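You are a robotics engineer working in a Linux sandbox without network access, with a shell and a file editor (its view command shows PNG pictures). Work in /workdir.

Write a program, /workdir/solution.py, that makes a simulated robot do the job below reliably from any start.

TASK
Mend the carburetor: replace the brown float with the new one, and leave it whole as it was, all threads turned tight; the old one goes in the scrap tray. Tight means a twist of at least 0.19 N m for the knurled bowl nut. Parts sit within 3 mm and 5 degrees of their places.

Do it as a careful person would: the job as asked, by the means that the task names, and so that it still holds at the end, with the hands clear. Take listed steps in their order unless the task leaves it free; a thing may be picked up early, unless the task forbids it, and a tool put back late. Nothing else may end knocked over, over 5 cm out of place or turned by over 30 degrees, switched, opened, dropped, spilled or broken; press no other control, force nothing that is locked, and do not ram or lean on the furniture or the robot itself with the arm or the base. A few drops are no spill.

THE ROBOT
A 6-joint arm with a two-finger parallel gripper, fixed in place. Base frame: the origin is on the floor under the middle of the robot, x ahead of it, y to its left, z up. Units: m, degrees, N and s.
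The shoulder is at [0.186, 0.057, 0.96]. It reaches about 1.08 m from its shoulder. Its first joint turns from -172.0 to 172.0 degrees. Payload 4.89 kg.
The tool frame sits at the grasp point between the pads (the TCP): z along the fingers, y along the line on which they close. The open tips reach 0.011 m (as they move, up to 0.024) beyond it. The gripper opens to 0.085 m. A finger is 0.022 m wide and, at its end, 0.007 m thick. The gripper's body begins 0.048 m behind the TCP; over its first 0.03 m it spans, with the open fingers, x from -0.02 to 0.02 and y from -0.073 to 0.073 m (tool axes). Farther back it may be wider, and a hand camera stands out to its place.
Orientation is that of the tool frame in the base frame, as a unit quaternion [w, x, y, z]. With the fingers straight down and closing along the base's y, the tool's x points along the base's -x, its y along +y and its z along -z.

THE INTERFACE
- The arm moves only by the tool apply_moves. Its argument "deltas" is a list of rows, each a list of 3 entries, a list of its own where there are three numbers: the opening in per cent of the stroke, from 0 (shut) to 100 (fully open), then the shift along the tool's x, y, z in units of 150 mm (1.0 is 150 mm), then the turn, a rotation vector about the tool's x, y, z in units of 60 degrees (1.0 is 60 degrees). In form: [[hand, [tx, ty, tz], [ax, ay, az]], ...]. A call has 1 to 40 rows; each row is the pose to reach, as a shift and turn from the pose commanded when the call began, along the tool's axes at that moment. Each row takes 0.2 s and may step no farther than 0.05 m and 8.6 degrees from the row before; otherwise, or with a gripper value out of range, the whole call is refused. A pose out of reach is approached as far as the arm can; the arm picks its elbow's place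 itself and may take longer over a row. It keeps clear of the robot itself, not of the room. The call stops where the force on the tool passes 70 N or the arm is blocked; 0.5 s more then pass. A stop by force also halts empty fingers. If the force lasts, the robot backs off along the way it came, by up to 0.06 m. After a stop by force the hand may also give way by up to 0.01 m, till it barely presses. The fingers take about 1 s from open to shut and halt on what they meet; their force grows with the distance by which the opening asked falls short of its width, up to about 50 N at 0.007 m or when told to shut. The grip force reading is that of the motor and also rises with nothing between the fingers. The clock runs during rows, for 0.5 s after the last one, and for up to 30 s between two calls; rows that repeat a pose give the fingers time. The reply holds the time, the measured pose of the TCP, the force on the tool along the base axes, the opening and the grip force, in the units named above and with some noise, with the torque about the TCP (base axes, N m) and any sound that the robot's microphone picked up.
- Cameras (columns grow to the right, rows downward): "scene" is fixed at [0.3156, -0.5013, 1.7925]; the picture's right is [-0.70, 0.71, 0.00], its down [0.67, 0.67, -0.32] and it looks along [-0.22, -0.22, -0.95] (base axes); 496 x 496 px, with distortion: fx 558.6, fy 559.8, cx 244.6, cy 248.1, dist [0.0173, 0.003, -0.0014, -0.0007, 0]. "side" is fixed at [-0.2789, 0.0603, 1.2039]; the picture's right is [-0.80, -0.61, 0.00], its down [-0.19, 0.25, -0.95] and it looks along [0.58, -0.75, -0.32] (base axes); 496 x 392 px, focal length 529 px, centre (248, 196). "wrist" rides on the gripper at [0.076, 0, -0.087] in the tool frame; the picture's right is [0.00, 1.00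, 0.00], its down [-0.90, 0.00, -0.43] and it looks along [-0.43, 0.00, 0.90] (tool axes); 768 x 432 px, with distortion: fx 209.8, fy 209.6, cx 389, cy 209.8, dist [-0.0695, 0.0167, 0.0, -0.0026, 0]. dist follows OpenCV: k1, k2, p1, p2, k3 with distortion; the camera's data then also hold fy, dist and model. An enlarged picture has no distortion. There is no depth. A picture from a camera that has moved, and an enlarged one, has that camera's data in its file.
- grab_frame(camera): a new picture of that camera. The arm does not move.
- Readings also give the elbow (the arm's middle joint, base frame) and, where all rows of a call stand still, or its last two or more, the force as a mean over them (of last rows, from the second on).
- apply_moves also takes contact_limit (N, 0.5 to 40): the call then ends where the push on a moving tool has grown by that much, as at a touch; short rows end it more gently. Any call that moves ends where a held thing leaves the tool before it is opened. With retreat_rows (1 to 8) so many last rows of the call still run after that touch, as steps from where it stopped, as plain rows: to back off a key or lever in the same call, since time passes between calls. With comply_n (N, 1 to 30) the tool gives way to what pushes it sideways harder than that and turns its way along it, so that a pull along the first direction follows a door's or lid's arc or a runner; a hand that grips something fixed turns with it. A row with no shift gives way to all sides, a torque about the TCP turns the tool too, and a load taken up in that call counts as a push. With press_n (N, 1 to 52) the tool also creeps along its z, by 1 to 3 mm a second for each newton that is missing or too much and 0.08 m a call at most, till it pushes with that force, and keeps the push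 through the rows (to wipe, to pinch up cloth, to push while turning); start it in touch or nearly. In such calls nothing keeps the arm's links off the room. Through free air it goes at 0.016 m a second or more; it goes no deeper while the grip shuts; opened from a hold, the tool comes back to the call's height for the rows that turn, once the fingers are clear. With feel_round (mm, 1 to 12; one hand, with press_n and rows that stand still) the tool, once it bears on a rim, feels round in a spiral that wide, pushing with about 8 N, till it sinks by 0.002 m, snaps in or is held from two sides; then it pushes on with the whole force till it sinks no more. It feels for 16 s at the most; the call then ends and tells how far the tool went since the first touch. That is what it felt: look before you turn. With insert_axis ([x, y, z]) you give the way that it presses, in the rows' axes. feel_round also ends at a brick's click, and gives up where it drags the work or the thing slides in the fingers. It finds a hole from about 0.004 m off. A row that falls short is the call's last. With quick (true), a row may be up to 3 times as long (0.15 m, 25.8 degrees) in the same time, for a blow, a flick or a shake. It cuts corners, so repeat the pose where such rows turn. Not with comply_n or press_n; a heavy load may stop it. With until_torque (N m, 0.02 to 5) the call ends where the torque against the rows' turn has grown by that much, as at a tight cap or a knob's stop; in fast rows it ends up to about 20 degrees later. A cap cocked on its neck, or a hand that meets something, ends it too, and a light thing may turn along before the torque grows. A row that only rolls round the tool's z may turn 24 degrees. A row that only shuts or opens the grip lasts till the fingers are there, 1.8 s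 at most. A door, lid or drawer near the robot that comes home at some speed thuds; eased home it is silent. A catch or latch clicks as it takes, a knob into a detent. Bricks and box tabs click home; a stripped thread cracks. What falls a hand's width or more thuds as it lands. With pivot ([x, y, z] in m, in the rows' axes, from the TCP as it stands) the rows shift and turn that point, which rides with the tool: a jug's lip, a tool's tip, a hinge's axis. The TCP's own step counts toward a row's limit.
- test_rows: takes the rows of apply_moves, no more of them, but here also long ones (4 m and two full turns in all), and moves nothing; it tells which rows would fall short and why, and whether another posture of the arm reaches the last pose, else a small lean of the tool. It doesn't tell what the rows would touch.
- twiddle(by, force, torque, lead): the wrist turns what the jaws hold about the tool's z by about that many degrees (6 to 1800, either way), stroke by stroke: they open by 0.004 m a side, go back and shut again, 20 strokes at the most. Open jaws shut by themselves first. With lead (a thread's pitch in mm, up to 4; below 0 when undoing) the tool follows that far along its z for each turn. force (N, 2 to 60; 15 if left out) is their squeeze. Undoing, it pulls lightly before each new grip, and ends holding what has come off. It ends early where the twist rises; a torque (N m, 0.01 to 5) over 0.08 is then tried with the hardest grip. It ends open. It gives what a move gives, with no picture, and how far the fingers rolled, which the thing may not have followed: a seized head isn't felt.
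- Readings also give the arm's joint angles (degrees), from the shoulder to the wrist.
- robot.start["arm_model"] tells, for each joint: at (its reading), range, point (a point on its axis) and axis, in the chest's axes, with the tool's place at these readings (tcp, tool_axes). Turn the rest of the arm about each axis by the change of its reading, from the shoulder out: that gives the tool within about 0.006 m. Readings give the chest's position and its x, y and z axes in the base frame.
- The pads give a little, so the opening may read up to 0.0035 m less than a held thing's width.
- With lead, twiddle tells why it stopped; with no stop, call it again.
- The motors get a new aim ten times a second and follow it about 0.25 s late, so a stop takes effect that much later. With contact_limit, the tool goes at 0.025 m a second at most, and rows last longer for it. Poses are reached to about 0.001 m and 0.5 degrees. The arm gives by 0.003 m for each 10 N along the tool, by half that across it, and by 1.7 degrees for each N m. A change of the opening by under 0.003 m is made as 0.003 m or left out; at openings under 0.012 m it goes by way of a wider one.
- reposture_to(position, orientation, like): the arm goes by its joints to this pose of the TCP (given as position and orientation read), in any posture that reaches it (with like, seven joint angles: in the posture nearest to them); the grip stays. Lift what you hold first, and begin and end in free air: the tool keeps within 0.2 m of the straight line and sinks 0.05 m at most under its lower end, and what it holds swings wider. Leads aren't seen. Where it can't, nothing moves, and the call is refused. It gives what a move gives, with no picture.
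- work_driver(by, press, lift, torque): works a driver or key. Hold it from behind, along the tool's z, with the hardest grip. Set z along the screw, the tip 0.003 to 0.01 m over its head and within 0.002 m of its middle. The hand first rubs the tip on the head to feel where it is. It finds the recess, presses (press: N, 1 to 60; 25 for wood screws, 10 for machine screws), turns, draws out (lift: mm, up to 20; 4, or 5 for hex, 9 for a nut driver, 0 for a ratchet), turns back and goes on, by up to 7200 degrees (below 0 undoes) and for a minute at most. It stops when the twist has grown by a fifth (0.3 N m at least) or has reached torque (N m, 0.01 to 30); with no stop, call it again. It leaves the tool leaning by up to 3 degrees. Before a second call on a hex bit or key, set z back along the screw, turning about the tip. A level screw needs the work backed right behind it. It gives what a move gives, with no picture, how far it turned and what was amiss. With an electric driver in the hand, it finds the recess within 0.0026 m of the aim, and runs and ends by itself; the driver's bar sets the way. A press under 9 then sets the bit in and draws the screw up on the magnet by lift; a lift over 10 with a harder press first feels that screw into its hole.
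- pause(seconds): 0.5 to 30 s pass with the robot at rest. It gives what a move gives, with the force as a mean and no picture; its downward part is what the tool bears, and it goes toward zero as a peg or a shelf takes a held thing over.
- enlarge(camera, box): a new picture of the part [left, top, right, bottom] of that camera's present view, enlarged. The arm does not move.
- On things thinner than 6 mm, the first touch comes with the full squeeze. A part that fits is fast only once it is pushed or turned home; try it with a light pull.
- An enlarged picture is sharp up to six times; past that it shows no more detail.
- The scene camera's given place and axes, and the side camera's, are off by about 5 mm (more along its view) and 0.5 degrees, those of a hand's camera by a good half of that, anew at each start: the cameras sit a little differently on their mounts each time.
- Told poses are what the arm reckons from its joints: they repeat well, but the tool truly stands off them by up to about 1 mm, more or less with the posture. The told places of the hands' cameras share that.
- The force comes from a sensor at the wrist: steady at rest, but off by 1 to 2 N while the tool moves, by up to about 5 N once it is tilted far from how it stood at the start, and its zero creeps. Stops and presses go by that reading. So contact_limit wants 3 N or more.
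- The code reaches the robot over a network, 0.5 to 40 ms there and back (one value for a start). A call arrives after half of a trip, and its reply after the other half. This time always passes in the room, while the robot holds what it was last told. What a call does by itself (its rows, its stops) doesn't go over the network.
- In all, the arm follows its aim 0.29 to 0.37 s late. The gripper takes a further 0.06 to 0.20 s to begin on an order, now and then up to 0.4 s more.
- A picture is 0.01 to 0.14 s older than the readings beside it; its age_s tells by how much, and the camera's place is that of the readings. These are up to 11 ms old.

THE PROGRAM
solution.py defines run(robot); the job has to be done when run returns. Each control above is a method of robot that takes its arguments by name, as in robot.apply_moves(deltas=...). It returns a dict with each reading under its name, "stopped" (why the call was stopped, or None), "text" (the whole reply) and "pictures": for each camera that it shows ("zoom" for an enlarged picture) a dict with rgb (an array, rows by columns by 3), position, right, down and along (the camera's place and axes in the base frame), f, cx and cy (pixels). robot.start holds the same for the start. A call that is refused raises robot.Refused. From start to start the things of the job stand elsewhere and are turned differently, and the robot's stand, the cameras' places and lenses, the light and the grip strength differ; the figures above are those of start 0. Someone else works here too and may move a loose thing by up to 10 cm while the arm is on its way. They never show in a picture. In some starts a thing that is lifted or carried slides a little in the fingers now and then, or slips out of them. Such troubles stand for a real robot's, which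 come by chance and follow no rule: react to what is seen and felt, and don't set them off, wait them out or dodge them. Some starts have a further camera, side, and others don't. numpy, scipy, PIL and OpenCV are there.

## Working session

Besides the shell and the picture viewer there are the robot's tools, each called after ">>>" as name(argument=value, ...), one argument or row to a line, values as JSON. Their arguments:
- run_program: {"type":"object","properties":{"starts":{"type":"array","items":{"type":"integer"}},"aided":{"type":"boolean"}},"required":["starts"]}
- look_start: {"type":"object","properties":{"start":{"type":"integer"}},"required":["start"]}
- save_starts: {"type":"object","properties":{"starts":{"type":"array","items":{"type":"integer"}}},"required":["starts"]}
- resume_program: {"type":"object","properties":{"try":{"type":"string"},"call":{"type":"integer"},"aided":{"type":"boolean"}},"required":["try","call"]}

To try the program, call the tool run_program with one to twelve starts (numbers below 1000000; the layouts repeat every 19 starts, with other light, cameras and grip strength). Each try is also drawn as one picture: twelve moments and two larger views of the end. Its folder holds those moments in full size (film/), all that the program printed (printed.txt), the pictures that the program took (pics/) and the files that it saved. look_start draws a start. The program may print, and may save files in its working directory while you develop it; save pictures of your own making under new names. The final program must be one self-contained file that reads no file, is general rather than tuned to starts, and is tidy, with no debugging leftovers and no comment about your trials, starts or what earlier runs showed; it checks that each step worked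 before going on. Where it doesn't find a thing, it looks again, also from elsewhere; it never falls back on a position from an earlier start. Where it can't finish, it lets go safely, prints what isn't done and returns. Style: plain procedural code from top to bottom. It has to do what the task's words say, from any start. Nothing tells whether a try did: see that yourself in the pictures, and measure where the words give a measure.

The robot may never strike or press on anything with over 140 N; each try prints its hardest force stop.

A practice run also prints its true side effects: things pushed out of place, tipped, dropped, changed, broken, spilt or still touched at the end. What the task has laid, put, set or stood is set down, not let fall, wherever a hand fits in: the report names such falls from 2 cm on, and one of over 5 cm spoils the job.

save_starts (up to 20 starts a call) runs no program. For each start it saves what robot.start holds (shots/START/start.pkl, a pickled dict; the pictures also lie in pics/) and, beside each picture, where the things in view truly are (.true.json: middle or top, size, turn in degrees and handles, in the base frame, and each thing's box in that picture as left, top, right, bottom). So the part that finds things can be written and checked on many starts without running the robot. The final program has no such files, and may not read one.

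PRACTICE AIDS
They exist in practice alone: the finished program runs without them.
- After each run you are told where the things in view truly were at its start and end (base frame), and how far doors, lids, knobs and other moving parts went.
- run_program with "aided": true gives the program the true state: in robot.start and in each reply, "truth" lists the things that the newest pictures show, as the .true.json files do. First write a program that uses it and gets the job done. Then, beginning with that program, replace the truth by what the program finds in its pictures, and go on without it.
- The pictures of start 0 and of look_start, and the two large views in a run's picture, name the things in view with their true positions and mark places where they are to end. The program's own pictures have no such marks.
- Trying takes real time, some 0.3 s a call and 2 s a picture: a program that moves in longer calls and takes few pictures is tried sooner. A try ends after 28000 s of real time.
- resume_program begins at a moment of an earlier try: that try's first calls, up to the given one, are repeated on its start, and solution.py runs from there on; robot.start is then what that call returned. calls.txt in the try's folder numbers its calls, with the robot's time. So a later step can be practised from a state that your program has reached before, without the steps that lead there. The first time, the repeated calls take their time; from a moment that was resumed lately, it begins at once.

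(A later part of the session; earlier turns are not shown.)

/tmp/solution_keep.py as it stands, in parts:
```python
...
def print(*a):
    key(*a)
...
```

>>> run_program(
  starts=[76,475,228,443,209,432,318,310],
  aided=true,
)

```text
start 76: the program ran to its end; ended at 34 s after 28 calls; force stops 0; side effects: none; picture: runs/039_start76/film.png
truly, at the start (base frame, m): new float middle [0.015, -0.598, 0.75], turned 4.0 degrees; float bowl middle [-0.02, -0.725, 0.826], turned 180.0 degrees; knurled bowl nut middle [-0.02, -0.725, 0.854], turned 180.0 degrees; scrap tray top [0.142, -0.739, 0.744], turned 57.0 degrees; carburetor parts board middle [-0.215, -0.715, 0.752], turned 180.0 degrees
truly, at the end (base frame, m): new float middle [0.015, -0.598, 0.75], turned 4.0 degrees; float bowl middle [-0.02, -0.725, 0.826], turned 180.0 degrees; red sealing washer middle [-0.02, -0.725, 0.845], turned 180.0 degrees; knurled bowl nut middle [-0.02, -0.725, 0.854], turned 180.0 degrees; scrap tray top [0.142, -0.739, 0.744], turned 57.0 degrees; scrap tray middle [0.142, -0.739, 0.755], turned 57.0 degrees; carburetor parts board middle [-0.215, -0.715, 0.752], turned 180.0 degrees; carburetor leaflet middle [0.116, -1.034, 0.873], turned 165.0 degrees; bearing cup middle [0.361, -0.747, 0.761], turned 180.0 degrees; tall flange nut middle [0.361, -0.681, 0.754], turned 180.0 degrees
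28: surveyed [-0.0194 -0.7248  0.8084]
calls 28 tests 6 pics 12 clock 32.8 real 56 cpu 8 nut yaw 180.0

start 475: the program ran to its end; ended at 32 s after 28 calls; force stops 0; side effects: none; picture: runs/039_start475/film.png
truly, at the start (base frame, m): new float middle [0.015, -0.598, 0.75], turned 4.0 degrees; float bowl middle [-0.02, -0.725, 0.826], turned 180.0 degrees; knurled bowl nut middle [-0.02, -0.725, 0.854], turned 180.0 degrees; scrap tray top [0.142, -0.739, 0.744], turned 57.0 degrees
truly, at the end (base frame, m): new float middle [0.015, -0.598, 0.75], turned 4.0 degrees; float bowl middle [-0.02, -0.725, 0.826], turned 180.0 degrees; red sealing washer middle [-0.02, -0.725, 0.845], turned 180.0 degrees; knurled bowl nut middle [-0.02, -0.725, 0.854], turned -180.0 degrees; scrap tray top [0.142, -0.739, 0.744], turned 57.0 degrees; scrap tray middle [0.142, -0.739, 0.755], turned 57.0 degrees; carburetor parts board middle [-0.215, -0.715, 0.752], turned 180.0 degrees; carburetor leaflet middle [0.116, -1.034, 0.873], turned 165.0 degrees; bearing cup middle [0.361, -0.747, 0.761], turned 180.0 degrees; tall flange nut middle [0.361, -0.681, 0.754], turned 180.0 degrees
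28: surveyed [-0.0201 -0.7251  0.8083]
calls 28 tests 6 pics 12 clock 31.4 real 48 cpu 8 nut yaw -180.0

start 228: the program ran to its end; ended at 34 s after 28 calls; force stops 0; side effects: none; picture: runs/039_start228/film.png
truly, at the start (base frame, m): new float middle [0.015, -0.598, 0.75], turned 4.0 degrees; float bowl middle [-0.02, -0.725, 0.826], turned -180.0 degrees; knurled bowl nut middle [-0.02, -0.725, 0.854], turned -180.0 degrees; scrap tray top [0.142, -0.739, 0.744], turned 57.0 degrees; carburetor parts board middle [-0.215, -0.715, 0.752], turned -180.0 degrees
truly, at the end (base frame, m): new float middle [0.015, -0.598, 0.75], turned 4.0 degrees; float bowl middle [-0.02, -0.725, 0.826], turned 180.0 degrees; red sealing washer middle [-0.02, -0.725, 0.845], turned 180.0 degrees; knurled bowl nut middle [-0.02, -0.725, 0.854], turned -180.0 degrees; scrap tray top [0.142, -0.739, 0.744], turned 57.0 degrees; scrap tray middle [0.142, -0.739, 0.755], turned 57.0 degrees; carburetor parts board middle [-0.215, -0.715, 0.752], turned -180.0 degrees; carburetor leaflet middle [0.116, -1.034, 0.873], turned 165.0 degrees; bearing cup middle [0.361, -0.747, 0.761], turned -180.0 degrees; tall flange nut middle [0.361, -0.681, 0.754], turned -180.0 degrees
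28: surveyed [-0.0205 -0.7254  0.8084]
calls 28 tests 6 pics 12 clock 33.0 real 58 cpu 8 nut yaw -180.0

start 443: the program ran to its end; ended at 33 s after 25 calls; force stops 0; side effects: none; picture: runs/039_start443/film.png
truly, at the start (base frame, m): new float middle [0.09, -0.857, 0.75], turned 98.0 degrees; float bowl middle [-0.02, -0.825, 0.826], turned -180.0 degrees; knurled bowl nut middle [-0.02, -0.825, 0.854], turned -180.0 degrees; scrap tray top [0.24, -0.825, 0.744], turned 180.0 degrees
truly, at the end (base frame, m): new float middle [0.09, -0.857, 0.75], turned 98.0 degrees; float bowl middle [-0.02, -0.825, 0.826], turned 180.0 degrees; red sealing washer middle [-0.02, -0.825, 0.845], turned -180.0 degrees; knurled bowl nut middle [-0.02, -0.825, 0.854], turned -180.0 degrees; scrap tray top [0.24, -0.825, 0.744], turned 180.0 degrees; carburetor parts board middle [-0.215, -0.815, 0.752], turned -180.0 degrees; scrap tray middle [0.24, -0.825, 0.755], turned 180.0 degrees; carburetor leaflet middle [0.026, -1.168, 0.873], turned 173.0 degrees; bearing cup middle [0.361, -0.847, 0.761], turned -180.0 degrees; tall flange nut middle [0.361, -0.781, 0.754], turned -180.0 degrees
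25: surveyed [-0.0203 -0.8249  0.8078]
calls 25 tests 3 pics 12 clock 32.2 real 50 cpu 8 nut yaw -180.0

start 209: the program ran to its end; ended at 34 s after 28 calls; force stops 0; side effects: none; picture: runs/039_start209/film.png
truly, at the start (base frame, m): new float middle [0.015, -0.598, 0.75], turned 4.0 degrees; float bowl middle [-0.02, -0.725, 0.826], turned -180.0 degrees; knurled bowl nut middle [-0.02, -0.725, 0.854], turned -180.0 degrees; scrap tray top [0.142, -0.739, 0.744], turned 57.0 degrees; carburetor parts board middle [-0.215, -0.715, 0.752], turned -180.0 degrees
truly, at the end (base frame, m): new float middle [0.015, -0.598, 0.75], turned 4.0 degrees; float bowl middle [-0.02, -0.725, 0.826], turned -180.0 degrees; red sealing washer middle [-0.02, -0.725, 0.845], turned -180.0 degrees; knurled bowl nut middle [-0.02, -0.725, 0.854], turned -180.0 degrees; scrap tray top [0.142, -0.739, 0.744], turned 57.0 degrees; scrap tray middle [0.142, -0.739, 0.755], turned 57.0 degrees; carburetor parts board middle [-0.215, -0.715, 0.752], turned -180.0 degrees; carburetor leaflet middle [0.116, -1.034, 0.873], turned 165.0 degrees; bearing cup middle [0.361, -0.747, 0.761], turned -180.0 degrees; tall flange nut middle [0.361, -0.681, 0.754], turned -180.0 degrees
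28: surveyed [-0.021  -0.7251  0.8082]
calls 28 tests 6 pics 12 clock 32.8 real 52 cpu 8 nut yaw -180.0

start 432: the program ran to its end; ended at 32 s after 25 calls; force stops 0; side effects: none; picture: runs/039_start432/film.png
truly, at the start (base frame, m): new float middle [0.124, -0.948, 0.75], turned 90.0 degrees; float bowl middle [-0.02, -0.875, 0.826], turned -180.0 degrees; knurled bowl nut middle [-0.02, -0.875, 0.854], turned -180.0 degrees; scrap tray top [0.24, -0.875, 0.744], turned 180.0 degrees
truly, at the end (base frame, m): new float middle [0.124, -0.948, 0.75], turned 90.0 degrees; float bowl middle [-0.02, -0.875, 0.826], turned -180.0 degrees; red sealing washer middle [-0.02, -0.875, 0.845], turned -180.0 degrees; knurled bowl nut middle [-0.02, -0.875, 0.854], turned -180.0 degrees; scrap tray top [0.24, -0.875, 0.744], turned 180.0 degrees; carburetor leaflet middle [-0.013, -1.117, 0.873], turned -176.0 degrees; carburetor parts board middle [-0.215, -0.865, 0.752], turned -180.0 degrees; scrap tray middle [0.24, -0.875, 0.755], turned 180.0 degrees; bearing cup middle [0.361, -0.897, 0.761], turned -180.0 degrees; tall flange nut middle [0.361, -0.831, 0.754], turned -180.0 degrees
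25: surveyed [-0.0205 -0.875   0.8075]
calls 25 tests 3 pics 12 clock 31.4 real 49 cpu 8 nut yaw -180.0

start 318: the program ran to its end; ended at 33 s after 25 calls; force stops 0; side effects: none; picture: runs/039_start318/film.png
truly, at the start (base frame, m): new float middle [0.124, -0.948, 0.75], turned 90.0 degrees; float bowl middle [-0.02, -0.875, 0.826], turned -180.0 degrees; knurled bowl nut middle [-0.02, -0.875, 0.854], turned -180.0 degrees; scrap tray top [0.24, -0.875, 0.744], turned 180.0 degrees; carburetor parts board middle [-0.215, -0.865, 0.752], turned -180.0 degrees; short parallel middle [-0.37, -0.465, 0.748], turned 90.0 degrees
truly, at the end (base frame, m): new float middle [0.124, -0.948, 0.75], turned 90.0 degrees; float bowl middle [-0.02, -0.875, 0.826], turned 180.0 degrees; red sealing washer middle [-0.02, -0.875, 0.845], turned 180.0 degrees; knurled bowl nut middle [-0.02, -0.875, 0.854], turned -180.0 degrees; scrap tray top [0.24, -0.875, 0.744], turned 180.0 degrees; carburetor leaflet middle [-0.013, -1.117, 0.873], turned -176.0 degrees; carburetor parts board middle [-0.215, -0.865, 0.752], turned -180.0 degrees; scrap tray middle [0.24, -0.875, 0.755], turned 180.0 degrees; bearing cup middle [0.361, -0.897, 0.761], turned -180.0 degrees; tall flange nut middle [0.361, -0.831, 0.754], turned -180.0 degrees
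25: surveyed [-0.0202 -0.8749  0.8083]
calls 25 tests 3 pics 12 clock 31.9 real 46 cpu 8 nut yaw -180.0

start 310: the program ran to its end; ended at 31 s after 24 calls; force stops 0; side effects: none; picture: runs/039_start310/film.png
truly, at the start (base frame, m): new float middle [0.089, -0.857, 0.75], turned 98.0 degrees; float bowl middle [-0.02, -0.825, 0.826], turned 180.0 degrees; red sealing washer middle [-0.02, -0.825, 0.845], turned 180.0 degrees; knurled bowl nut middle [-0.02, -0.825, 0.854], turned 180.0 degrees; scrap tray top [0.24, -0.825, 0.744], turned 180.0 degrees; carburetor parts board middle [-0.215, -0.815, 0.752], turned 180.0 degrees
truly, at the end (base frame, m): new float middle [0.089, -0.857, 0.75], turned 98.0 degrees; float bowl middle [-0.02, -0.825, 0.826], turned 180.0 degrees; red sealing washer middle [-0.02, -0.825, 0.845], turned 180.0 degrees; knurled bowl nut middle [-0.02, -0.825, 0.854], turned 180.0 degrees; scrap tray top [0.24, -0.825, 0.744], turned 180.0 degrees; carburetor parts board middle [-0.215, -0.815, 0.752], turned 180.0 degrees; scrap tray middle [0.24, -0.825, 0.755], turned 180.0 degrees; carburetor leaflet middle [0.026, -1.168, 0.873], turned 173.0 degrees; bearing cup middle [0.361, -0.847, 0.761], turned 180.0 degrees; tall flange nut middle [0.361, -0.781, 0.754], turned 180.0 degrees
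24: surveyed [-0.0207 -0.8248  0.8084]
calls 24 tests 2 pics 12 clock 30.4 real 49 cpu 9 nut yaw 180.0
```

```bash
cd /workdir; cp dev/main.py solution.py; cp dev/main.py dev/main_v6.py; python -m pyflakes solution.py 2>&1 | head
```

```text
python3.13: No module named pyflakes
```

>>> run_program(
  starts=[608,609,610,611,612,613,614,615,616,617,618,619],
)

```text
start 608: the program ran to its end; ended at 727 s after 499 calls; force stops 0; side effects: none; picture: runs/040_start608/film.png
truly, at the start (base frame, m): new float middle [0.015, -0.598, 0.75], turned 4.0 degrees; float bowl middle [-0.02, -0.725, 0.826], turned -180.0 degrees; red sealing washer middle [-0.02, -0.725, 0.845], turned -180.0 degrees; knurled bowl nut middle [-0.02, -0.725, 0.854], turned -180.0 degrees; scrap tray top [0.142, -0.739, 0.744], turned 57.0 degrees; scrap tray middle [0.142, -0.739, 0.755], turned 57.0 degrees; tall flange nut middle [0.361, -0.681, 0.754], turned -180.0 degrees; bearing cup middle [0.361, -0.747, 0.761], turned -180.0 degrees
truly, at the end (base frame, m): new float middle [-0.02, -0.725, 0.822], turned 2.0 degrees; float bowl middle [-0.02, -0.725, 0.826], turned 172.0 degrees; red sealing washer middle [-0.02, -0.725, 0.845], turned 180.0 degrees; knurled bowl nut middle [-0.02, -0.725, 0.854], turned 135.0 degrees; brown float middle [0.142, -0.74, 0.754], turned -152.0 degrees; scrap tray top [0.142, -0.739, 0.744], turned 57.0 degrees; scrap tray middle [0.142, -0.739, 0.755], turned 57.0 degrees; tall flange nut middle [0.361, -0.681, 0.754], turned -180.0 degrees; bearing cup middle [0.361, -0.747, 0.761], turned -180.0 degrees; carburetor parts board middle [-0.215, -0.715, 0.752], turned -180.0 degrees; tall flange nut middle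 [0.417, -0.681, 0.754], turned -180.0 degrees; bearing cup middle [0.417, -0.747, 0.761], turned -180.0 degrees; carburetor leaflet middle [0.116, -1.034, 0.873], turned 165.0 degrees
The carburetor is mended.

start 609: the program ran to its end; ended at 720 s after 393 calls; force stops 0; side effects: none; picture: runs/040_start609/film.png
truly, at the start (base frame, m): new float middle [0.998, -0.123, 0.75], turned 71.0 degrees; float bowl middle [0.925, -0.07, 0.826], turned -90.0 degrees; knurled bowl nut middle [0.925, -0.07, 0.854], turned -90.0 degrees; scrap tray top [0.807, -0.032, 0.744], turned 122.0 degrees
truly, at the end (base frame, m): new float middle [0.925, -0.07, 0.822], turned 73.0 degrees; float bowl middle [0.926, -0.07, 0.826], turned -89.0 degrees; red sealing washer middle [0.925, -0.07, 0.845], turned -89.0 degrees; knurled bowl nut middle [0.925, -0.07, 0.854], turned -161.0 degrees; brown float middle [0.805, -0.034, 0.754], turned -87.0 degrees; scrap tray top [0.807, -0.032, 0.744], turned 122.0 degrees; scrap tray middle [0.807, -0.032, 0.755], turned 122.0 degrees; carburetor parts board middle [0.915, -0.265, 0.752], turned -90.0 degrees; carburetor leaflet middle [1.174, -0.123, 0.873], turned -81.0 degrees
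The carburetor is mended.

start 610: the program ran to its end; ended at 677 s after 315 calls; force stops 0; side effects: none; picture: runs/040_start610/film.png
truly, at the start (base frame, m): new float middle [0.9, -0.073, 0.75], turned 72.0 degrees; float bowl middle [0.875, -0.22, 0.826], turned -90.0 degrees; knurled bowl nut middle [0.875, -0.22, 0.854], turned -90.0 degrees; scrap tray top [0.754, -0.083, 0.744], turned 31.0 degrees; blue-topped workpiece middle [0.44, -0.475, 0.75], turned 180.0 degrees; scrap tray middle [0.754, -0.083, 0.755], turned 31.0 degrees
truly, at the end (base frame, m): new float middle [0.875, -0.22, 0.822], turned 61.0 degrees; float bowl middle [0.876, -0.22, 0.826], turned -90.0 degrees; red sealing washer middle [0.875, -0.22, 0.845], turned -83.0 degrees; knurled bowl nut middle [0.875, -0.22, 0.854], turned -137.0 degrees; brown float middle [0.752, -0.082, 0.754], turned -112.0 degrees; scrap tray top [0.754, -0.083, 0.744], turned 31.0 degrees; scrap tray middle [0.754, -0.083, 0.755], turned 31.0 degrees; carburetor parts board middle [0.865, -0.415, 0.752], turned -90.0 degrees; carburetor leaflet middle [1.146, -0.266, 0.873], turned -99.0 degrees
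The carburetor is mended.

start 611: the program ran to its end; ended at 706 s after 323 calls; force stops 0; side effects: none; picture: runs/040_start611/film.png
truly, at the start (base frame, m): new float middle [0.883, -0.028, 0.75], turned -57.0 degrees; float bowl middle [0.775, -0.07, 0.826], turned -90.0 degrees; red sealing washer middle [0.775, -0.07, 0.845], turned -90.0 degrees; knurled bowl nut middle [0.775, -0.07, 0.854], turned -90.0 degrees; scrap tray top [0.775, 0.19, 0.744], turned -90.0 degrees; carburetor parts board middle [0.765, -0.265, 0.752], turned -90.0 degrees
truly, at the end (base frame, m): new float middle [0.775, -0.069, 0.822], turned -46.0 degrees; float bowl middle [0.775, -0.069, 0.826], turned -90.0 degrees; red sealing washer middle [0.775, -0.07, 0.845], turned -90.0 degrees; knurled bowl nut middle [0.775, -0.07, 0.854], turned -139.0 degrees; brown float middle [0.775, 0.191, 0.754], turned -70.0 degrees; scrap tray top [0.775, 0.19, 0.744], turned -90.0 degrees; carburetor parts board middle [0.765, -0.265, 0.752], turned -90.0 degrees; scrap tray middle [0.775, 0.19, 0.755], turned -90.0 degrees
The carburetor is mended.

start 612: the program ran to its end; ended at 690 s after 317 calls; force stops 0; side effects: none; picture: runs/040_start612/film.png
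truly, at the start (base frame, m): new float middle [0.669, 0.035, 0.75], turned -4.0 degrees; float bowl middle [0.775, -0.17, 0.826], turned -90.0 degrees; knurled bowl nut middle [0.775, -0.17, 0.854], turned -90.0 degrees; scrap tray top [0.775, 0.09, 0.744], turned -90.0 degrees; carburetor parts board middle [0.765, -0.365, 0.752], turned -90.0 degrees; blue-topped workpiece middle [0.34, -0.425, 0.75], turned 180.0 degrees
truly, at the end (base frame, m): new float middle [0.775, -0.169, 0.822], turned -21.0 degrees; float bowl middle [0.776, -0.17, 0.826], turned -91.0 degrees; red sealing washer middle [0.775, -0.17, 0.845], turned -82.0 degrees; knurled bowl nut middle [0.775, -0.17, 0.854], turned -138.0 degrees; brown float middle [0.775, 0.091, 0.754], turned -69.0 degrees; scrap tray top [0.775, 0.09, 0.744], turned -90.0 degrees; carburetor parts board middle [0.765, -0.365, 0.752], turned -90.0 degrees; scrap tray middle [0.775, 0.09, 0.755], turned -90.0 degrees; carburetor leaflet middle [1.004, -0.106, 0.873], turned -101.0 degrees
The carburetor is mended.

start 613: the program ran to its end; ended at 668 s after 316 calls; force stops 0; side effects: none; picture: runs/040_start613/film.png
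truly, at the start (base frame, m): new float middle [0.711, -0.023, 0.75], turned 172.0 degrees; float bowl middle [0.825, -0.17, 0.826], turned -90.0 degrees; knurled bowl nut middle [0.825, -0.17, 0.854], turned -90.0 degrees; scrap tray top [0.825, 0.09, 0.744], turned -90.0 degrees
truly, at the end (base frame, m): new float middle [0.825, -0.17, 0.822], turned 162.0 degrees; float bowl middle [0.825, -0.17, 0.826], turned -90.0 degrees; red sealing washer middle [0.825, -0.17, 0.845], turned -83.0 degrees; knurled bowl nut middle [0.825, -0.17, 0.854], turned -136.0 degrees; brown float middle [0.822, 0.088, 0.754], turned -70.0 degrees; scrap tray top [0.825, 0.09, 0.744], turned -90.0 degrees; carburetor parts board middle [0.815, -0.365, 0.752], turned -90.0 degrees; scrap tray middle [0.825, 0.09, 0.755], turned -90.0 degrees; carburetor leaflet middle [1.123, -0.191, 0.873], turned -77.0 degrees
The carburetor is mended.

start 614: the program ran to its end; ended at 713 s after 423 calls; force stops 0; side effects: none; picture: runs/040_start614/film.png
truly, at the start (base frame, m): new float middle [0.089, -0.857, 0.75], turned 98.0 degrees; float bowl middle [-0.02, -0.825, 0.826], turned 180.0 degrees; knurled bowl nut middle [-0.02, -0.825, 0.854], turned 180.0 degrees; scrap tray top [0.24, -0.825, 0.744], turned 180.0 degrees; blue-topped workpiece middle [-0.275, -0.39, 0.75], turned 90.0 degrees
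truly, at the end (base frame, m): new float middle [-0.02, -0.825, 0.822], turned 150.0 degrees; float bowl middle [-0.021, -0.825, 0.826], turned -180.0 degrees; red sealing washer middle [-0.021, -0.825, 0.845], turned -178.0 degrees; knurled bowl nut middle [-0.02, -0.825, 0.854], turned 138.0 degrees; brown float middle [0.237, -0.825, 0.754], turned -162.0 degrees; scrap tray top [0.24, -0.825, 0.744], turned 180.0 degrees; carburetor parts board middle [-0.215, -0.815, 0.752], turned 180.0 degrees; scrap tray middle [0.24, -0.825, 0.755], turned 180.0 degrees
The carburetor is mended.

start 615: the program ran to its end; ended at 711 s after 453 calls; force stops 0; side effects: none; picture: runs/040_start615/film.png
truly, at the start (base frame, m): new float middle [0.105, -0.64, 0.75], turned 63.0 degrees; float bowl middle [-0.02, -0.775, 0.826], turned 180.0 degrees; knurled bowl nut middle [-0.02, -0.775, 0.854], turned 180.0 degrees; scrap tray top [0.109, -0.82, 0.744], turned -179.0 degrees; carburetor parts board middle [-0.215, -0.765, 0.752], turned 180.0 degrees
truly, at the end (base frame, m): new float middle [-0.02, -0.774, 0.822], turned 53.0 degrees; float bowl middle [-0.02, -0.775, 0.826], turned 180.0 degrees; red sealing washer middle [-0.02, -0.775, 0.845], turned -177.0 degrees; knurled bowl nut middle [-0.02, -0.775, 0.854], turned 133.0 degrees; brown float middle [0.109, -0.82, 0.754], turned -171.0 degrees; scrap tray top [0.109, -0.82, 0.744], turned -179.0 degrees; scrap tray middle [0.109, -0.82, 0.755], turned -179.0 degrees; carburetor parts board middle [-0.215, -0.765, 0.752], turned 180.0 degrees
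The carburetor is mended.

start 616: the program ran to its end; ended at 707 s after 318 calls; force stops 0; side effects: none; picture: runs/040_start616/film.png
truly, at the start (base frame, m): new float middle [0.754, -0.194, 0.75], turned 155.0 degrees; float bowl middle [0.875, -0.22, 0.826], turned -90.0 degrees; knurled bowl nut middle [0.875, -0.22, 0.854], turned -90.0 degrees; scrap tray top [0.916, -0.079, 0.744], turned -99.0 degrees
truly, at the end (base frame, m): new float middle [0.875, -0.22, 0.822], turned 155.0 degrees; float bowl middle [0.875, -0.22, 0.826], turned -90.0 degrees; red sealing washer middle [0.875, -0.22, 0.845], turned -90.0 degrees; knurled bowl nut middle [0.875, -0.22, 0.854], turned -141.0 degrees; brown float middle [0.914, -0.079, 0.754], turned -81.0 degrees; scrap tray top [0.916, -0.079, 0.744], turned -99.0 degrees; scrap tray middle [0.916, -0.079, 0.755], turned -99.0 degrees; carburetor parts board middle [0.865, -0.415, 0.752], turned -90.0 degrees
The carburetor is mended.

start 617: the program ran to its end; ended at 688 s after 309 calls; force stops 0; side effects: none; picture: runs/040_start617/film.png
truly, at the start (base frame, m): new float middle [0.791, 0.064, 0.75], turned -23.0 degrees; float bowl middle [0.825, -0.07, 0.826], turned -90.0 degrees; knurled bowl nut middle [0.825, -0.07, 0.854], turned -90.0 degrees; scrap tray top [0.825, 0.19, 0.744], turned -90.0 degrees; blue-topped workpiece middle [0.39, -0.325, 0.75], turned 180.0 degrees; short parallel middle [0.415, -0.42, 0.748], turned 180.0 degrees; short parallel middle [0.365, -0.42, 0.748], turned 180.0 degrees; strap clamp middle [0.393, -0.495, 0.745], turned 180.0 degrees
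truly, at the end (base frame, m): new float middle [0.825, -0.07, 0.822], turned -33.0 degrees; float bowl middle [0.826, -0.07, 0.826], turned -90.0 degrees; red sealing washer middle [0.825, -0.07, 0.845], turned -87.0 degrees; knurled bowl nut middle [0.825, -0.07, 0.854], turned -137.0 degrees; brown float middle [0.825, 0.188, 0.754], turned -71.0 degrees; scrap tray top [0.825, 0.19, 0.744], turned -90.0 degrees; carburetor parts board middle [0.815, -0.265, 0.752], turned -90.0 degrees; scrap tray middle [0.825, 0.19, 0.755], turned -90.0 degrees
The carburetor is mended.

start 618: the program ran to its end; ended at 716 s after 321 calls; force stops 0; side effects: none; picture: runs/040_start618/film.png
truly, at the start (base frame, m): new float middle [0.7, 0.0, 0.75], turned -46.0 degrees; float bowl middle [0.875, -0.12, 0.826], turned -90.0 degrees; knurled bowl nut middle [0.875, -0.12, 0.854], turned -90.0 degrees; scrap tray top [0.875, 0.14, 0.744], turned -90.0 degrees
truly, at the end (base frame, m): new float middle [0.874, -0.12, 0.822], turned -55.0 degrees; float bowl middle [0.875, -0.12, 0.826], turned -88.0 degrees; red sealing washer middle [0.874, -0.12, 0.845], turned -90.0 degrees; knurled bowl nut middle [0.875, -0.12, 0.854], turned -132.0 degrees; brown float middle [0.875, 0.14, 0.754], turned -72.0 degrees; scrap tray top [0.875, 0.14, 0.744], turned -90.0 degrees; carburetor parts board middle [0.865, -0.315, 0.752], turned -90.0 degrees; scrap tray middle [0.875, 0.14, 0.755], turned -90.0 degrees; carburetor leaflet middle [1.153, -0.184, 0.873], turned -104.0 degrees
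The carburetor is mended.

start 619: the program ran to its end; ended at 704 s after 315 calls; force stops 0; side effects: none; picture: runs/040_start619/film.png
truly, at the start (base frame, m): new float middle [0.934, 0.009, 0.75], turned 177.0 degrees; float bowl middle [0.875, -0.12, 0.826], turned -90.0 degrees; knurled bowl nut middle [0.875, -0.12, 0.854], turned -90.0 degrees; scrap tray top [0.875, 0.14, 0.744], turned -90.0 degrees
truly, at the end (base frame, m): new float middle [0.875, -0.12, 0.822], turned 167.0 degrees; float bowl middle [0.875, -0.12, 0.826], turned -86.0 degrees; red sealing washer middle [0.875, -0.12, 0.845], turned -87.0 degrees; knurled bowl nut middle [0.875, -0.12, 0.854], turned -138.0 degrees; brown float middle [0.876, 0.138, 0.754], turned -72.0 degrees; scrap tray top [0.875, 0.14, 0.744], turned -90.0 degrees; carburetor parts board middle [0.865, -0.315, 0.752], turned -90.0 degrees; scrap tray middle [0.875, 0.14, 0.755], turned -90.0 degrees
The float bowl slipped out of the fingers.
The carburetor is mended.
```

View /workdir/runs/040_start619/film.png

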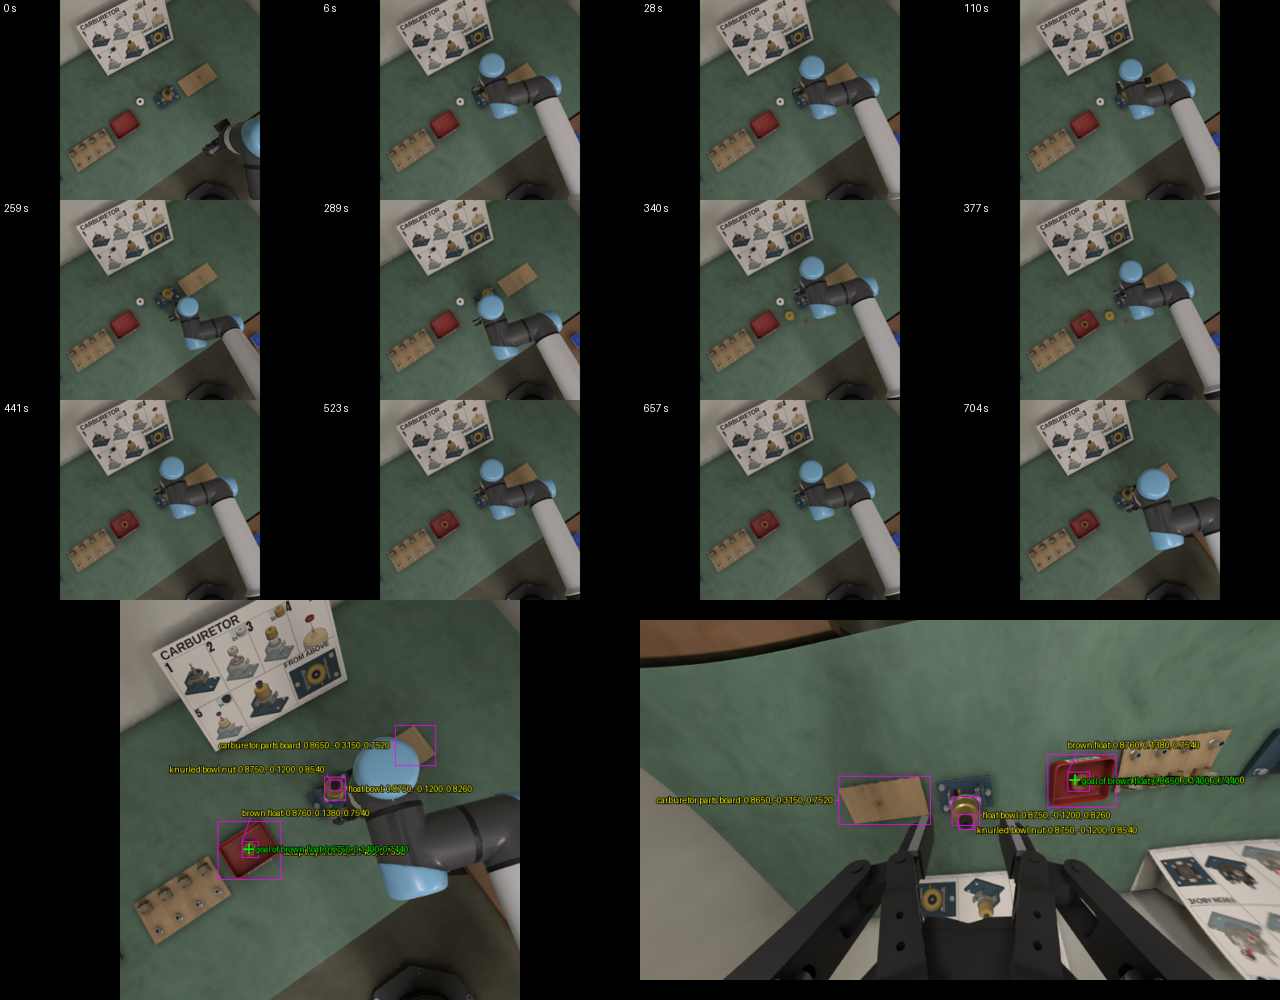

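```bash
cd /workdir; ls runs/040_start609 | head; tail -45 runs/040_start609/calls.txt | cut -c1-220; echo; tail -30 runs/040_start610/calls.txt | cut -c1-200
```

```text
calls.txt
film
film.png
pics
printed.txt
solution.py
349 500.4 s apply_moves
350 542.4 s twiddle
351 543.4 s apply_moves
352 543.5 s enlarge
353 544.8 s apply_moves
354 586.7 s twiddle
355 587.8 s apply_moves
356 587.8 s enlarge
357 589.0 s apply_moves
358 631.0 s twiddle
359 632.0 s apply_moves
360 632.0 s enlarge
361 633.3 s apply_moves
362 675.6 s twiddle
363 676.6 s apply_moves
364 676.6 s enlarge
365 677.9 s apply_moves
366 691.2 s twiddle
367 692.7 s apply_moves
368 692.7 s enlarge
369 694.0 s apply_moves
370 695.7 s apply_moves
371 696.7 s pause
372 697.7 s pause
373 698.8 s pause
374 699.8 s pause
375 701.6 s apply_moves
376 702.7 s apply_moves
377 703.8 s apply_moves
378 704.8 s apply_moves
379 705.9 s apply_moves
380 707.0 s apply_moves
381 708.0 s apply_moves
382 709.1 s apply_moves
383 710.2 s apply_moves
384 711.2 s apply_moves
385 712.3 s apply_moves
386 713.4 s apply_moves
387 714.4 s apply_moves
388 715.9 s apply_moves
389 717.2 s apply_moves
390 718.2 s apply_moves
391 718.3 s test_rows
392 719.9 s apply_moves
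393 720.0 s grab_frame

286 595.2 s apply_moves
287 636.3 s twiddle
288 637.4 s apply_moves
289 637.4 s enlarge
290 638.6 s apply_moves
291 652.0 s twiddle
292 653.4 s apply_moves
293 653.4 s enlarge
294 654.7 s apply_moves
295 656.3 s apply_moves
296 657.3 s pause
297 658.3 s pause
298 659.4 s pause
299 660.4 s pause
300 662.0 s apply_moves
301 663.0 s apply_moves
302 664.0 s apply_moves
303 665.1 s apply_moves
304 666.1 s apply_moves
305 667.1 s apply_moves
306 668.1 s apply_moves
307 669.2 s apply_moves
308 670.2 s apply_moves
309 671.2 s apply_moves
310 672.6 s apply_moves
311 673.9 s apply_moves
312 674.9 s apply_moves
313 674.9 s test_rows
314 676.5 s apply_moves
315 676.6 s grab_frame
```

>>> run_program(
  starts=[620,621,622,623,624,625,626],
)

```text
start 620: the program ran to its end; ended at 703 s after 347 calls; force stops 0; side effects: none; picture: runs/041_start620/film.png
truly, at the start (base frame, m): new float middle [0.797, 0.079, 0.75], turned 134.0 degrees; float bowl middle [0.775, -0.07, 0.826], turned -90.0 degrees; knurled bowl nut middle [0.775, -0.07, 0.854], turned -90.0 degrees; scrap tray top [0.775, 0.19, 0.744], turned -90.0 degrees; carburetor parts board middle [0.765, -0.265, 0.752], turned -90.0 degrees; blue-topped workpiece middle [0.34, -0.325, 0.75], turned 180.0 degrees
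truly, at the end (base frame, m): new float middle [0.775, -0.07, 0.822], turned -178.0 degrees; float bowl middle [0.775, -0.07, 0.826], turned -87.0 degrees; red sealing washer middle [0.775, -0.07, 0.845], turned -89.0 degrees; knurled bowl nut middle [0.775, -0.07, 0.854], turned -138.0 degrees; brown float middle [0.775, 0.191, 0.754], turned -69.0 degrees; scrap tray top [0.775, 0.19, 0.744], turned -90.0 degrees; carburetor parts board middle [0.765, -0.265, 0.752], turned -90.0 degrees; scrap tray middle [0.775, 0.19, 0.755], turned -90.0 degrees; carburetor leaflet middle [1.016, -0.095, 0.873], turned -85.0 degrees
The float bowl slipped out of the fingers.
The carburetor is mended.

start 621: the program ran to its end; ended at 698 s after 328 calls; force stops 0; side effects: none; picture: runs/041_start621/film.png
truly, at the start (base frame, m): new float middle [0.703, 0.015, 0.75], turned -138.0 degrees; float bowl middle [0.825, -0.17, 0.826], turned -90.0 degrees; knurled bowl nut middle [0.825, -0.17, 0.854], turned -90.0 degrees; scrap tray top [0.825, 0.09, 0.744], turned -90.0 degrees; scrap tray middle [0.825, 0.09, 0.755], turned -90.0 degrees; tall flange nut middle [0.781, 0.211, 0.754], turned -90.0 degrees
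truly, at the end (base frame, m): new float middle [0.825, -0.17, 0.822], turned -146.0 degrees; float bowl middle [0.825, -0.171, 0.826], turned -90.0 degrees; red sealing washer middle [0.825, -0.171, 0.845], turned -75.0 degrees; knurled bowl nut middle [0.825, -0.17, 0.854], turned -126.0 degrees; brown float middle [0.825, 0.09, 0.754], turned -69.0 degrees; scrap tray top [0.825, 0.09, 0.744], turned -90.0 degrees; carburetor parts board middle [0.815, -0.365, 0.752], turned -90.0 degrees; scrap tray middle [0.825, 0.09, 0.755], turned -90.0 degrees
The carburetor is mended.

start 622: the program ran to its end; ended at 694 s after 350 calls; force stops 0; side effects: none; picture: runs/041_start622/film.png
truly, at the start (base frame, m): new float middle [0.124, -0.948, 0.75], turned 90.0 degrees; float bowl middle [-0.02, -0.875, 0.826], turned -180.0 degrees; red sealing washer middle [-0.02, -0.875, 0.845], turned -180.0 degrees; knurled bowl nut middle [-0.02, -0.875, 0.854], turned -180.0 degrees; scrap tray top [0.24, -0.875, 0.744], turned 180.0 degrees
truly, at the end (base frame, m): new float middle [-0.02, -0.875, 0.822], turned 96.0 degrees; float bowl middle [-0.02, -0.875, 0.826], turned -180.0 degrees; red sealing washer middle [-0.02, -0.875, 0.845], turned -178.0 degrees; knurled bowl nut middle [-0.02, -0.875, 0.854], turned 137.0 degrees; brown float middle [0.238, -0.875, 0.754], turned -164.0 degrees; scrap tray top [0.24, -0.875, 0.744], turned -180.0 degrees; carburetor parts board middle [-0.215, -0.865, 0.752], turned -180.0 degrees; scrap tray middle [0.24, -0.875, 0.755], turned -180.0 degrees; carburetor leaflet middle [-0.013, -1.117, 0.873], turned -176.0 degrees
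The carburetor is mended.

start 623: the program ran to its end; ended at 662 s after 313 calls; force stops 0; side effects: none; picture: runs/041_start623/film.png
truly, at the start (base frame, m): new float middle [0.698, -0.113, 0.75], turned 98.0 degrees; float bowl middle [0.825, -0.17, 0.826], turned -90.0 degrees; knurled bowl nut middle [0.825, -0.17, 0.854], turned -90.0 degrees; scrap tray top [0.762, 0.022, 0.744], turned 65.0 degrees; blue-topped workpiece middle [0.39, -0.425, 0.75], turned 180.0 degrees; short parallel middle [0.415, -0.52, 0.748], turned 180.0 degrees
truly, at the end (base frame, m): new float middle [0.825, -0.17, 0.822], turned 95.0 degrees; float bowl middle [0.825, -0.17, 0.826], turned -90.0 degrees; red sealing washer middle [0.825, -0.17, 0.845], turned -90.0 degrees; knurled bowl nut middle [0.825, -0.17, 0.854], turned -137.0 degrees; brown float middle [0.759, 0.022, 0.754], turned -75.0 degrees; scrap tray top [0.762, 0.022, 0.744], turned 65.0 degrees; scrap tray middle [0.762, 0.022, 0.755], turned 65.0 degrees; carburetor parts board middle [0.815, -0.365, 0.752], turned -90.0 degrees
The carburetor is mended.

start 624: the program ran to its end; ended at 734 s after 319 calls; force stops 0; side effects: none; picture: runs/041_start624/film.png
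truly, at the start (base frame, m): new float middle [0.716, -0.087, 0.75], turned 142.0 degrees; float bowl middle [0.825, -0.17, 0.826], turned -90.0 degrees; knurled bowl nut middle [0.825, -0.17, 0.854], turned -90.0 degrees; scrap tray top [0.825, 0.09, 0.744], turned -90.0 degrees
truly, at the end (base frame, m): new float middle [0.825, -0.17, 0.822], turned 137.0 degrees; float bowl middle [0.825, -0.17, 0.826], turned -91.0 degrees; red sealing washer middle [0.825, -0.171, 0.845], turned -80.0 degrees; knurled bowl nut middle [0.825, -0.17, 0.854], turned -140.0 degrees; brown float middle [0.825, 0.088, 0.754], turned -70.0 degrees; scrap tray top [0.825, 0.09, 0.744], turned -90.0 degrees; carburetor parts board middle [0.815, -0.365, 0.752], turned -90.0 degrees; scrap tray middle [0.825, 0.09, 0.755], turned -90.0 degrees; carburetor leaflet middle [1.11, -0.21, 0.873], turned -78.0 degrees
The carburetor is mended.

start 625: the program ran to its end; ended at 675 s after 322 calls; force stops 0; side effects: none; picture: runs/041_start625/film.png
truly, at the start (base frame, m): new float middle [0.835, 0.029, 0.75], turned 64.0 degrees; float bowl middle [0.875, -0.12, 0.826], turned -90.0 degrees; knurled bowl nut middle [0.875, -0.12, 0.854], turned -90.0 degrees; scrap tray top [0.875, 0.14, 0.744], turned -90.0 degrees; blue-topped workpiece middle [0.44, -0.375, 0.75], turned 180.0 degrees; short parallel middle [0.415, -0.47, 0.748], turned 180.0 degrees; short parallel middle [0.465, -0.47, 0.748], turned 180.0 degrees; strap clamp middle [0.443, -0.545, 0.745], turned 180.0 degrees; strap clamp middle [0.443, -0.593, 0.745], turned 180.0 degrees
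truly, at the end (base frame, m): new float middle [0.874, -0.12, 0.822], turned 8.0 degrees; float bowl middle [0.875, -0.12, 0.826], turned -89.0 degrees; red sealing washer middle [0.875, -0.12, 0.845], turned -87.0 degrees; knurled bowl nut middle [0.875, -0.12, 0.854], turned -143.0 degrees; brown float middle [0.875, 0.142, 0.754], turned -71.0 degrees; scrap tray top [0.875, 0.14, 0.744], turned -90.0 degrees; carburetor parts board middle [0.865, -0.315, 0.752], turned -90.0 degrees; scrap tray middle [0.875, 0.14, 0.755], turned -90.0 degrees; carburetor leaflet middle [1.141, -0.134, 0.873], turned -74.0 degrees
The carburetor is mended.

start 626: the program ran to its end; ended at 759 s after 372 calls; force stops 0; side effects: none; picture: runs/041_start626/film.png
truly, at the start (base frame, m): new float middle [0.861, 0.04, 0.75], turned 153.0 degrees; float bowl middle [0.875, -0.07, 0.826], turned -90.0 degrees; knurled bowl nut middle [0.875, -0.07, 0.854], turned -90.0 degrees; scrap tray top [0.758, 0.082, 0.744], turned -97.0 degrees; scrap tray middle [0.758, 0.082, 0.755], turned -97.0 degrees
truly, at the end (base frame, m): new float middle [0.875, -0.069, 0.822], turned -170.0 degrees; float bowl middle [0.874, -0.07, 0.826], turned -89.0 degrees; red sealing washer middle [0.875, -0.07, 0.845], turned -117.0 degrees; knurled bowl nut middle [0.875, -0.07, 0.854], turned -135.0 degrees; brown float middle [0.758, 0.082, 0.754], turned -75.0 degrees; scrap tray top [0.758, 0.082, 0.744], turned -97.0 degrees; scrap tray middle [0.758, 0.082, 0.755], turned -97.0 degrees; carburetor parts board middle [0.865, -0.265, 0.752], turned -90.0 degrees
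The sealing washer slipped out of the fingers.
The sealing washer slipped out of the fingers.
The carburetor is mended.
```

```bash
cd /workdir; cat > solution.py <<'E'
def run(robot):
    s = robot.start
    print('start', s.get('moment'), s.get('finger_gap'), s.get('gripper_force'))
    print(s['text'][:900])
    print([round(robot.pause(seconds=0.5)['moment'][2], 3) for _ in range(4)])
E
```

```text
(no output)
```

>>> resume_program(
  try="040_start609",
  call=387,
  aided=true,
)

```text
start 609: the program ran to its end; ended at 719 s after 4 calls; force stops 0; side effects: cb nut is still touched; picture: runs/042_start609/film.png
truly, at the start (base frame, m): new float middle [0.998, -0.123, 0.75], turned 71.0 degrees; float bowl middle [0.925, -0.07, 0.826], turned -90.0 degrees; knurled bowl nut middle [0.925, -0.07, 0.854], turned -90.0 degrees; scrap tray top [0.807, -0.032, 0.744], turned 122.0 degrees
truly, at the end (base frame, m): new float middle [0.925, -0.07, 0.822], turned 73.0 degrees; float bowl middle [0.926, -0.07, 0.826], turned -89.0 degrees; red sealing washer middle [0.925, -0.07, 0.845], turned -89.0 degrees; knurled bowl nut middle [0.925, -0.07, 0.854], turned -162.0 degrees; brown float middle [0.805, -0.034, 0.754], turned -87.0 degrees; scrap tray top [0.807, -0.032, 0.744], turned 122.0 degrees; scrap tray middle [0.807, -0.032, 0.755], turned 122.0 degrees; carburetor parts board middle [0.915, -0.265, 0.752], turned -90.0 degrees; carburetor leaflet middle [1.174, -0.123, 0.873], turned -81.0 degrees; bearing cup middle [0.947, 0.311, 0.761], turned -90.0 degrees; tall flange nut middle [0.881, 0.311, 0.754], turned -90.0 degrees
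start [-0.15, -0.03, 0.35] 0.0244 44.6
clock: 714.4
position: [0.9252, -0.0699, 0.8752]
orientation: [0.0, -0.016, 1.0, 0.001]
wrist_force: [-0.7, -0.4, 0.3]
moment: [-0.15, -0.03, 0.35]
finger_gap: 0.0244
gripper_force: 44.6
joint angles: [-13.5, 60.4, 0.0, 37.4, 97.7, 89.9, -15.4]
elbow: [0.421, -0.0791, 1.1697]
joints allow a turn about the tool's z of: [190.0, -160.0]
chest position: [0.0001, -0.0001, 0.9599]
chest axes: [[1.0, 0.0, 0.0], [0.0, 1.0, 0.0], [0.0, 0.0, 1.0]]
[0.23, 0.18, 0.1, 0.11]
```

```bash
cd /workdir; cat > solution.py <<'E'
import numpy as np
def run(robot):
    print('zero', [round(robot.pause(seconds=0.5)['moment'][2], 3) for _ in range(4)])
    r = robot.apply_moves(deltas=[[0, [0, 0, 0], [0, 0, 0]]] * 2)
    print('shut', r['moment'], r['finger_gap'])
    for k in range(14):
        r = robot.apply_moves(deltas=[[0, [0, 0, 0], [0, 0, 2 / 60]]] * 2)
        nut = [t for t in robot.grab_frame(camera='wrist').get('truth', []) if 'knurled' in t['name'] and 'centre' in t]
        print(k, r['moment'][2], [(t.get('yaw'), t['centre'][2]) for t in nut])
E
grep -h "nut yaw" runs/0[23]*/printed.txt | awk '{print $NF}' | sort -n | tr '\n' ' '
```

```text
-180.0 -180.0 -180.0 -180.0 -180.0 -180.0 -175.0 -171.0 -170.0 -167.0 -167.0 -167.0 -161.0 -161.0 -159.0 -157.0 -154.0 -151.0 -142.0 -142.0 -141.0 -140.0 -140.0 -140.0 -140.0 -139.0 -139.0 -138.0 -137.0 -137.0 -137.0 -137.0 -136.0 -135.0 -133.0 -128.0 -118.0 -113.0 -109.0 -98.0 -97.0 -92.0 -91.0 -89.0 -87.0 -84.0 -80.0 -79.0 -73.0 -71.0 -58.0 -53.0 -47.0 -35.0 -19.0 -9.0 6.0 29.0 48.0 59.0 61.0 78.0 120.0 131.0 132.0 132.0 132.0 133.0 134.0 166.0 171.0 180.0 180.0 180.0 
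```

>>> resume_program(
  try="040_start609",
  call=388,
  aided=true,
)

```text
start 609: the program ran to its end; ended at 737 s after 33 calls; force stops 0; side effects: cb nut is still touched; picture: runs/043_start609/film.png
truly, at the start (base frame, m): new float middle [0.998, -0.123, 0.75], turned 71.0 degrees; float bowl middle [0.925, -0.07, 0.826], turned -90.0 degrees; knurled bowl nut middle [0.925, -0.07, 0.854], turned -90.0 degrees; scrap tray top [0.807, -0.032, 0.744], turned 122.0 degrees
truly, at the end (base frame, m): float bowl middle [0.926, -0.07, 0.826], turned -89.0 degrees; red sealing washer middle [0.925, -0.07, 0.845], turned -89.0 degrees; knurled bowl nut middle [0.925, -0.07, 0.854], turned -174.0 degrees; brown float middle [0.805, -0.034, 0.754], turned -87.0 degrees; scrap tray top [0.807, -0.032, 0.744], turned 122.0 degrees; scrap tray middle [0.807, -0.032, 0.755], turned 122.0 degrees; carburetor parts board middle [0.915, -0.265, 0.752], turned -90.0 degrees; carburetor leaflet middle [1.174, -0.123, 0.873], turned -81.0 degrees
zero [0.03, 0.04, 0.03, 0.02]
shut [0.07, -0.11, 0.04] 0.0244
0 0.28 [(-163.0, 0.854)]
1 0.42 [(-164.0, 0.854)]
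2 0.31 [(-166.0, 0.854)]
3 0.36 [(-168.0, 0.854)]
4 0.36 [(-169.0, 0.854)]
5 0.45 [(-170.0, 0.854)]
6 0.38 [(-172.0, 0.854)]
7 0.36 [(-172.0, 0.854)]
8 0.44 [(-173.0, 0.854)]
9 0.36 [(-173.0, 0.854)]
10 0.27 [(-173.0, 0.854)]
11 0.22 [(-174.0, 0.854)]
12 0.29 [(-174.0, 0.854)]
13 0.22 [(-174.0, 0.854)]
```

```bash
cd /workdir; grep -n -m1 -B6 twiddle runs/041_start621/calls.txt; tail -22 runs/041_start621/calls.txt; cat > solution.py <<'E'
import numpy as np
def run(robot):
    hand = 40 / 85 * 100
    robot.apply_moves(deltas=[[hand, [0, 0, 0], [0, 0, 0]]] * 2)
    zero = np.mean([robot.pause(seconds=0.5)['moment'][2] for _ in range(6)])
    r = robot.apply_moves(deltas=[[0, [0, 0, 0], [0, 0, 0]]] * 2)
    print('zero', zero, 'shut', r['moment'], r['finger_gap'])
    out = []
    for k in range(30):
        r = robot.apply_moves(deltas=[[0, [0, 0, 0], [0, 0, -2 / 60]]] * 2)
        nut = [t for t in robot.grab_frame(camera='wrist').get('truth', []) if 'knurled' in t['name'] and 'centre' in t]
        out.append('%.2f@%d' % (r['moment'][2] - zero, nut[0]['yaw']))
    print(' '.join(out))
E
```

```text
28-28 32.7 s grab_frame
29-29 32.8 s enlarge
30-30 33.5 s test_rows
31-31 34.5 s apply_moves
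32-32 38.0 s apply_moves
33-33 38.0 s enlarge
34:34 107.9 s twiddle
307 662.4 s apply_moves
308 677.3 s twiddle
309 679.0 s apply_moves
310 679.0 s enlarge
311 680.2 s apply_moves
312 681.9 s apply_moves
313 682.9 s pause
314 683.9 s pause
315 684.9 s pause
316 685.9 s pause
317 687.5 s apply_moves
318 688.6 s apply_moves
319 689.7 s apply_moves
320 690.7 s apply_moves
321 691.8 s apply_moves
322 692.8 s apply_moves
323 694.3 s apply_moves
324 695.5 s apply_moves
325 696.6 s apply_moves
326 696.6 s test_rows
327 698.2 s apply_moves
328 698.3 s grab_frame
```

>>> resume_program(
  try="041_start621",
  call=33,
  aided=true,
)

```text
start 621: the program ran to its end; ended at 80 s after 68 calls; force stops 0; side effects: cb nut is still touched; picture: runs/044_start621/film.png
truly, at the start (base frame, m): new float middle [0.703, 0.015, 0.75], turned -138.0 degrees; float bowl middle [0.825, -0.17, 0.826], turned -90.0 degrees; knurled bowl nut middle [0.825, -0.17, 0.854], turned -90.0 degrees; scrap tray top [0.825, 0.09, 0.744], turned -90.0 degrees; scrap tray middle [0.825, 0.09, 0.755], turned -90.0 degrees; tall flange nut middle [0.781, 0.211, 0.754], turned -90.0 degrees
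truly, at the end (base frame, m): new float middle [0.703, 0.015, 0.75], turned -138.0 degrees; float bowl middle [0.825, -0.17, 0.826], turned -90.0 degrees; red sealing washer middle [0.825, -0.17, 0.845], turned -89.0 degrees; knurled bowl nut middle [0.825, -0.17, 0.855], turned -29.0 degrees; scrap tray top [0.825, 0.09, 0.744], turned -90.0 degrees; carburetor parts board middle [0.815, -0.365, 0.752], turned -90.0 degrees; scrap tray middle [0.825, 0.09, 0.755], turned -90.0 degrees; carburetor leaflet middle [1.117, -0.281, 0.873], turned -93.0 degrees; bearing cup middle [0.847, 0.211, 0.761], turned -90.0 degrees; tall flange nut middle [0.781, 0.211, 0.754], turned -90.0 degrees
zero 0.006666666666666667 shut [-0.09, -0.03, 0.02] 0.0246
-0.08@-88 -0.05@-86 -0.12@-84 -0.08@-82 -0.06@-80 -0.07@-78 -0.03@-76 -0.02@-74 0.02@-72 -0.02@-70 -0.03@-68 -0.06@-66 -0.04@-64 -0.01@-62 -0.02@-60 -0.02@-57 0.00@-55 -0.01@-53 -0.02@-51 0.01@-49 -0.03@-47 -0.02@-45 -0.02@-43 0.00@-41 -0.02@-39 -0.04@-37 -0.02@-35 -0.02@-33 -0.02@-31 -0.05@-29
```

>>> resume_program(
  try="041_start621",
  call=323,
  aided=true,
)

```text
start 621: the program ran to its end; ended at 739 s after 68 calls; force stops 0; side effects: cb nut is still touched; picture: runs/045_start621/film.png
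truly, at the start (base frame, m): new float middle [0.703, 0.015, 0.75], turned -138.0 degrees; float bowl middle [0.825, -0.17, 0.826], turned -90.0 degrees; knurled bowl nut middle [0.825, -0.17, 0.854], turned -90.0 degrees; scrap tray top [0.825, 0.09, 0.744], turned -90.0 degrees; scrap tray middle [0.825, 0.09, 0.755], turned -90.0 degrees; tall flange nut middle [0.781, 0.211, 0.754], turned -90.0 degrees
truly, at the end (base frame, m): new float middle [0.825, -0.17, 0.822], turned -151.0 degrees; float bowl middle [0.824, -0.17, 0.826], turned -91.0 degrees; red sealing washer middle [0.825, -0.17, 0.845], turned -74.0 degrees; knurled bowl nut middle [0.825, -0.17, 0.854], turned -69.0 degrees; brown float middle [0.826, 0.09, 0.754], turned -70.0 degrees; scrap tray top [0.825, 0.09, 0.744], turned -90.0 degrees; carburetor parts board middle [0.815, -0.365, 0.752], turned -90.0 degrees; scrap tray middle [0.825, 0.09, 0.755], turned -90.0 degrees; carburetor leaflet middle [1.117, -0.281, 0.873], turned -93.0 degrees; bearing cup middle [0.847, 0.211, 0.761], turned -90.0 degrees; tall flange nut middle [0.781, 0.211, 0.754], turned -90.0 degrees
zero 0.01 shut [0.25, -0.16, 0.04] 0.0246
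-0.12@-126 -0.23@-125 -0.15@-123 -0.16@-121 -0.11@-119 -0.18@-117 -0.06@-115 -0.11@-114 -0.07@-112 -0.07@-109 -0.07@-107 -0.07@-105 -0.05@-103 -0.06@-101 -0.06@-99 -0.05@-97 -0.05@-95 -0.04@-93 -0.02@-91 -0.06@-89 0.00@-87 -0.03@-85 0.00@-83 -0.01@-81 -0.02@-79 -0.02@-77 -0.01@-75 0.00@-73 0.00@-71 0.01@-69
```

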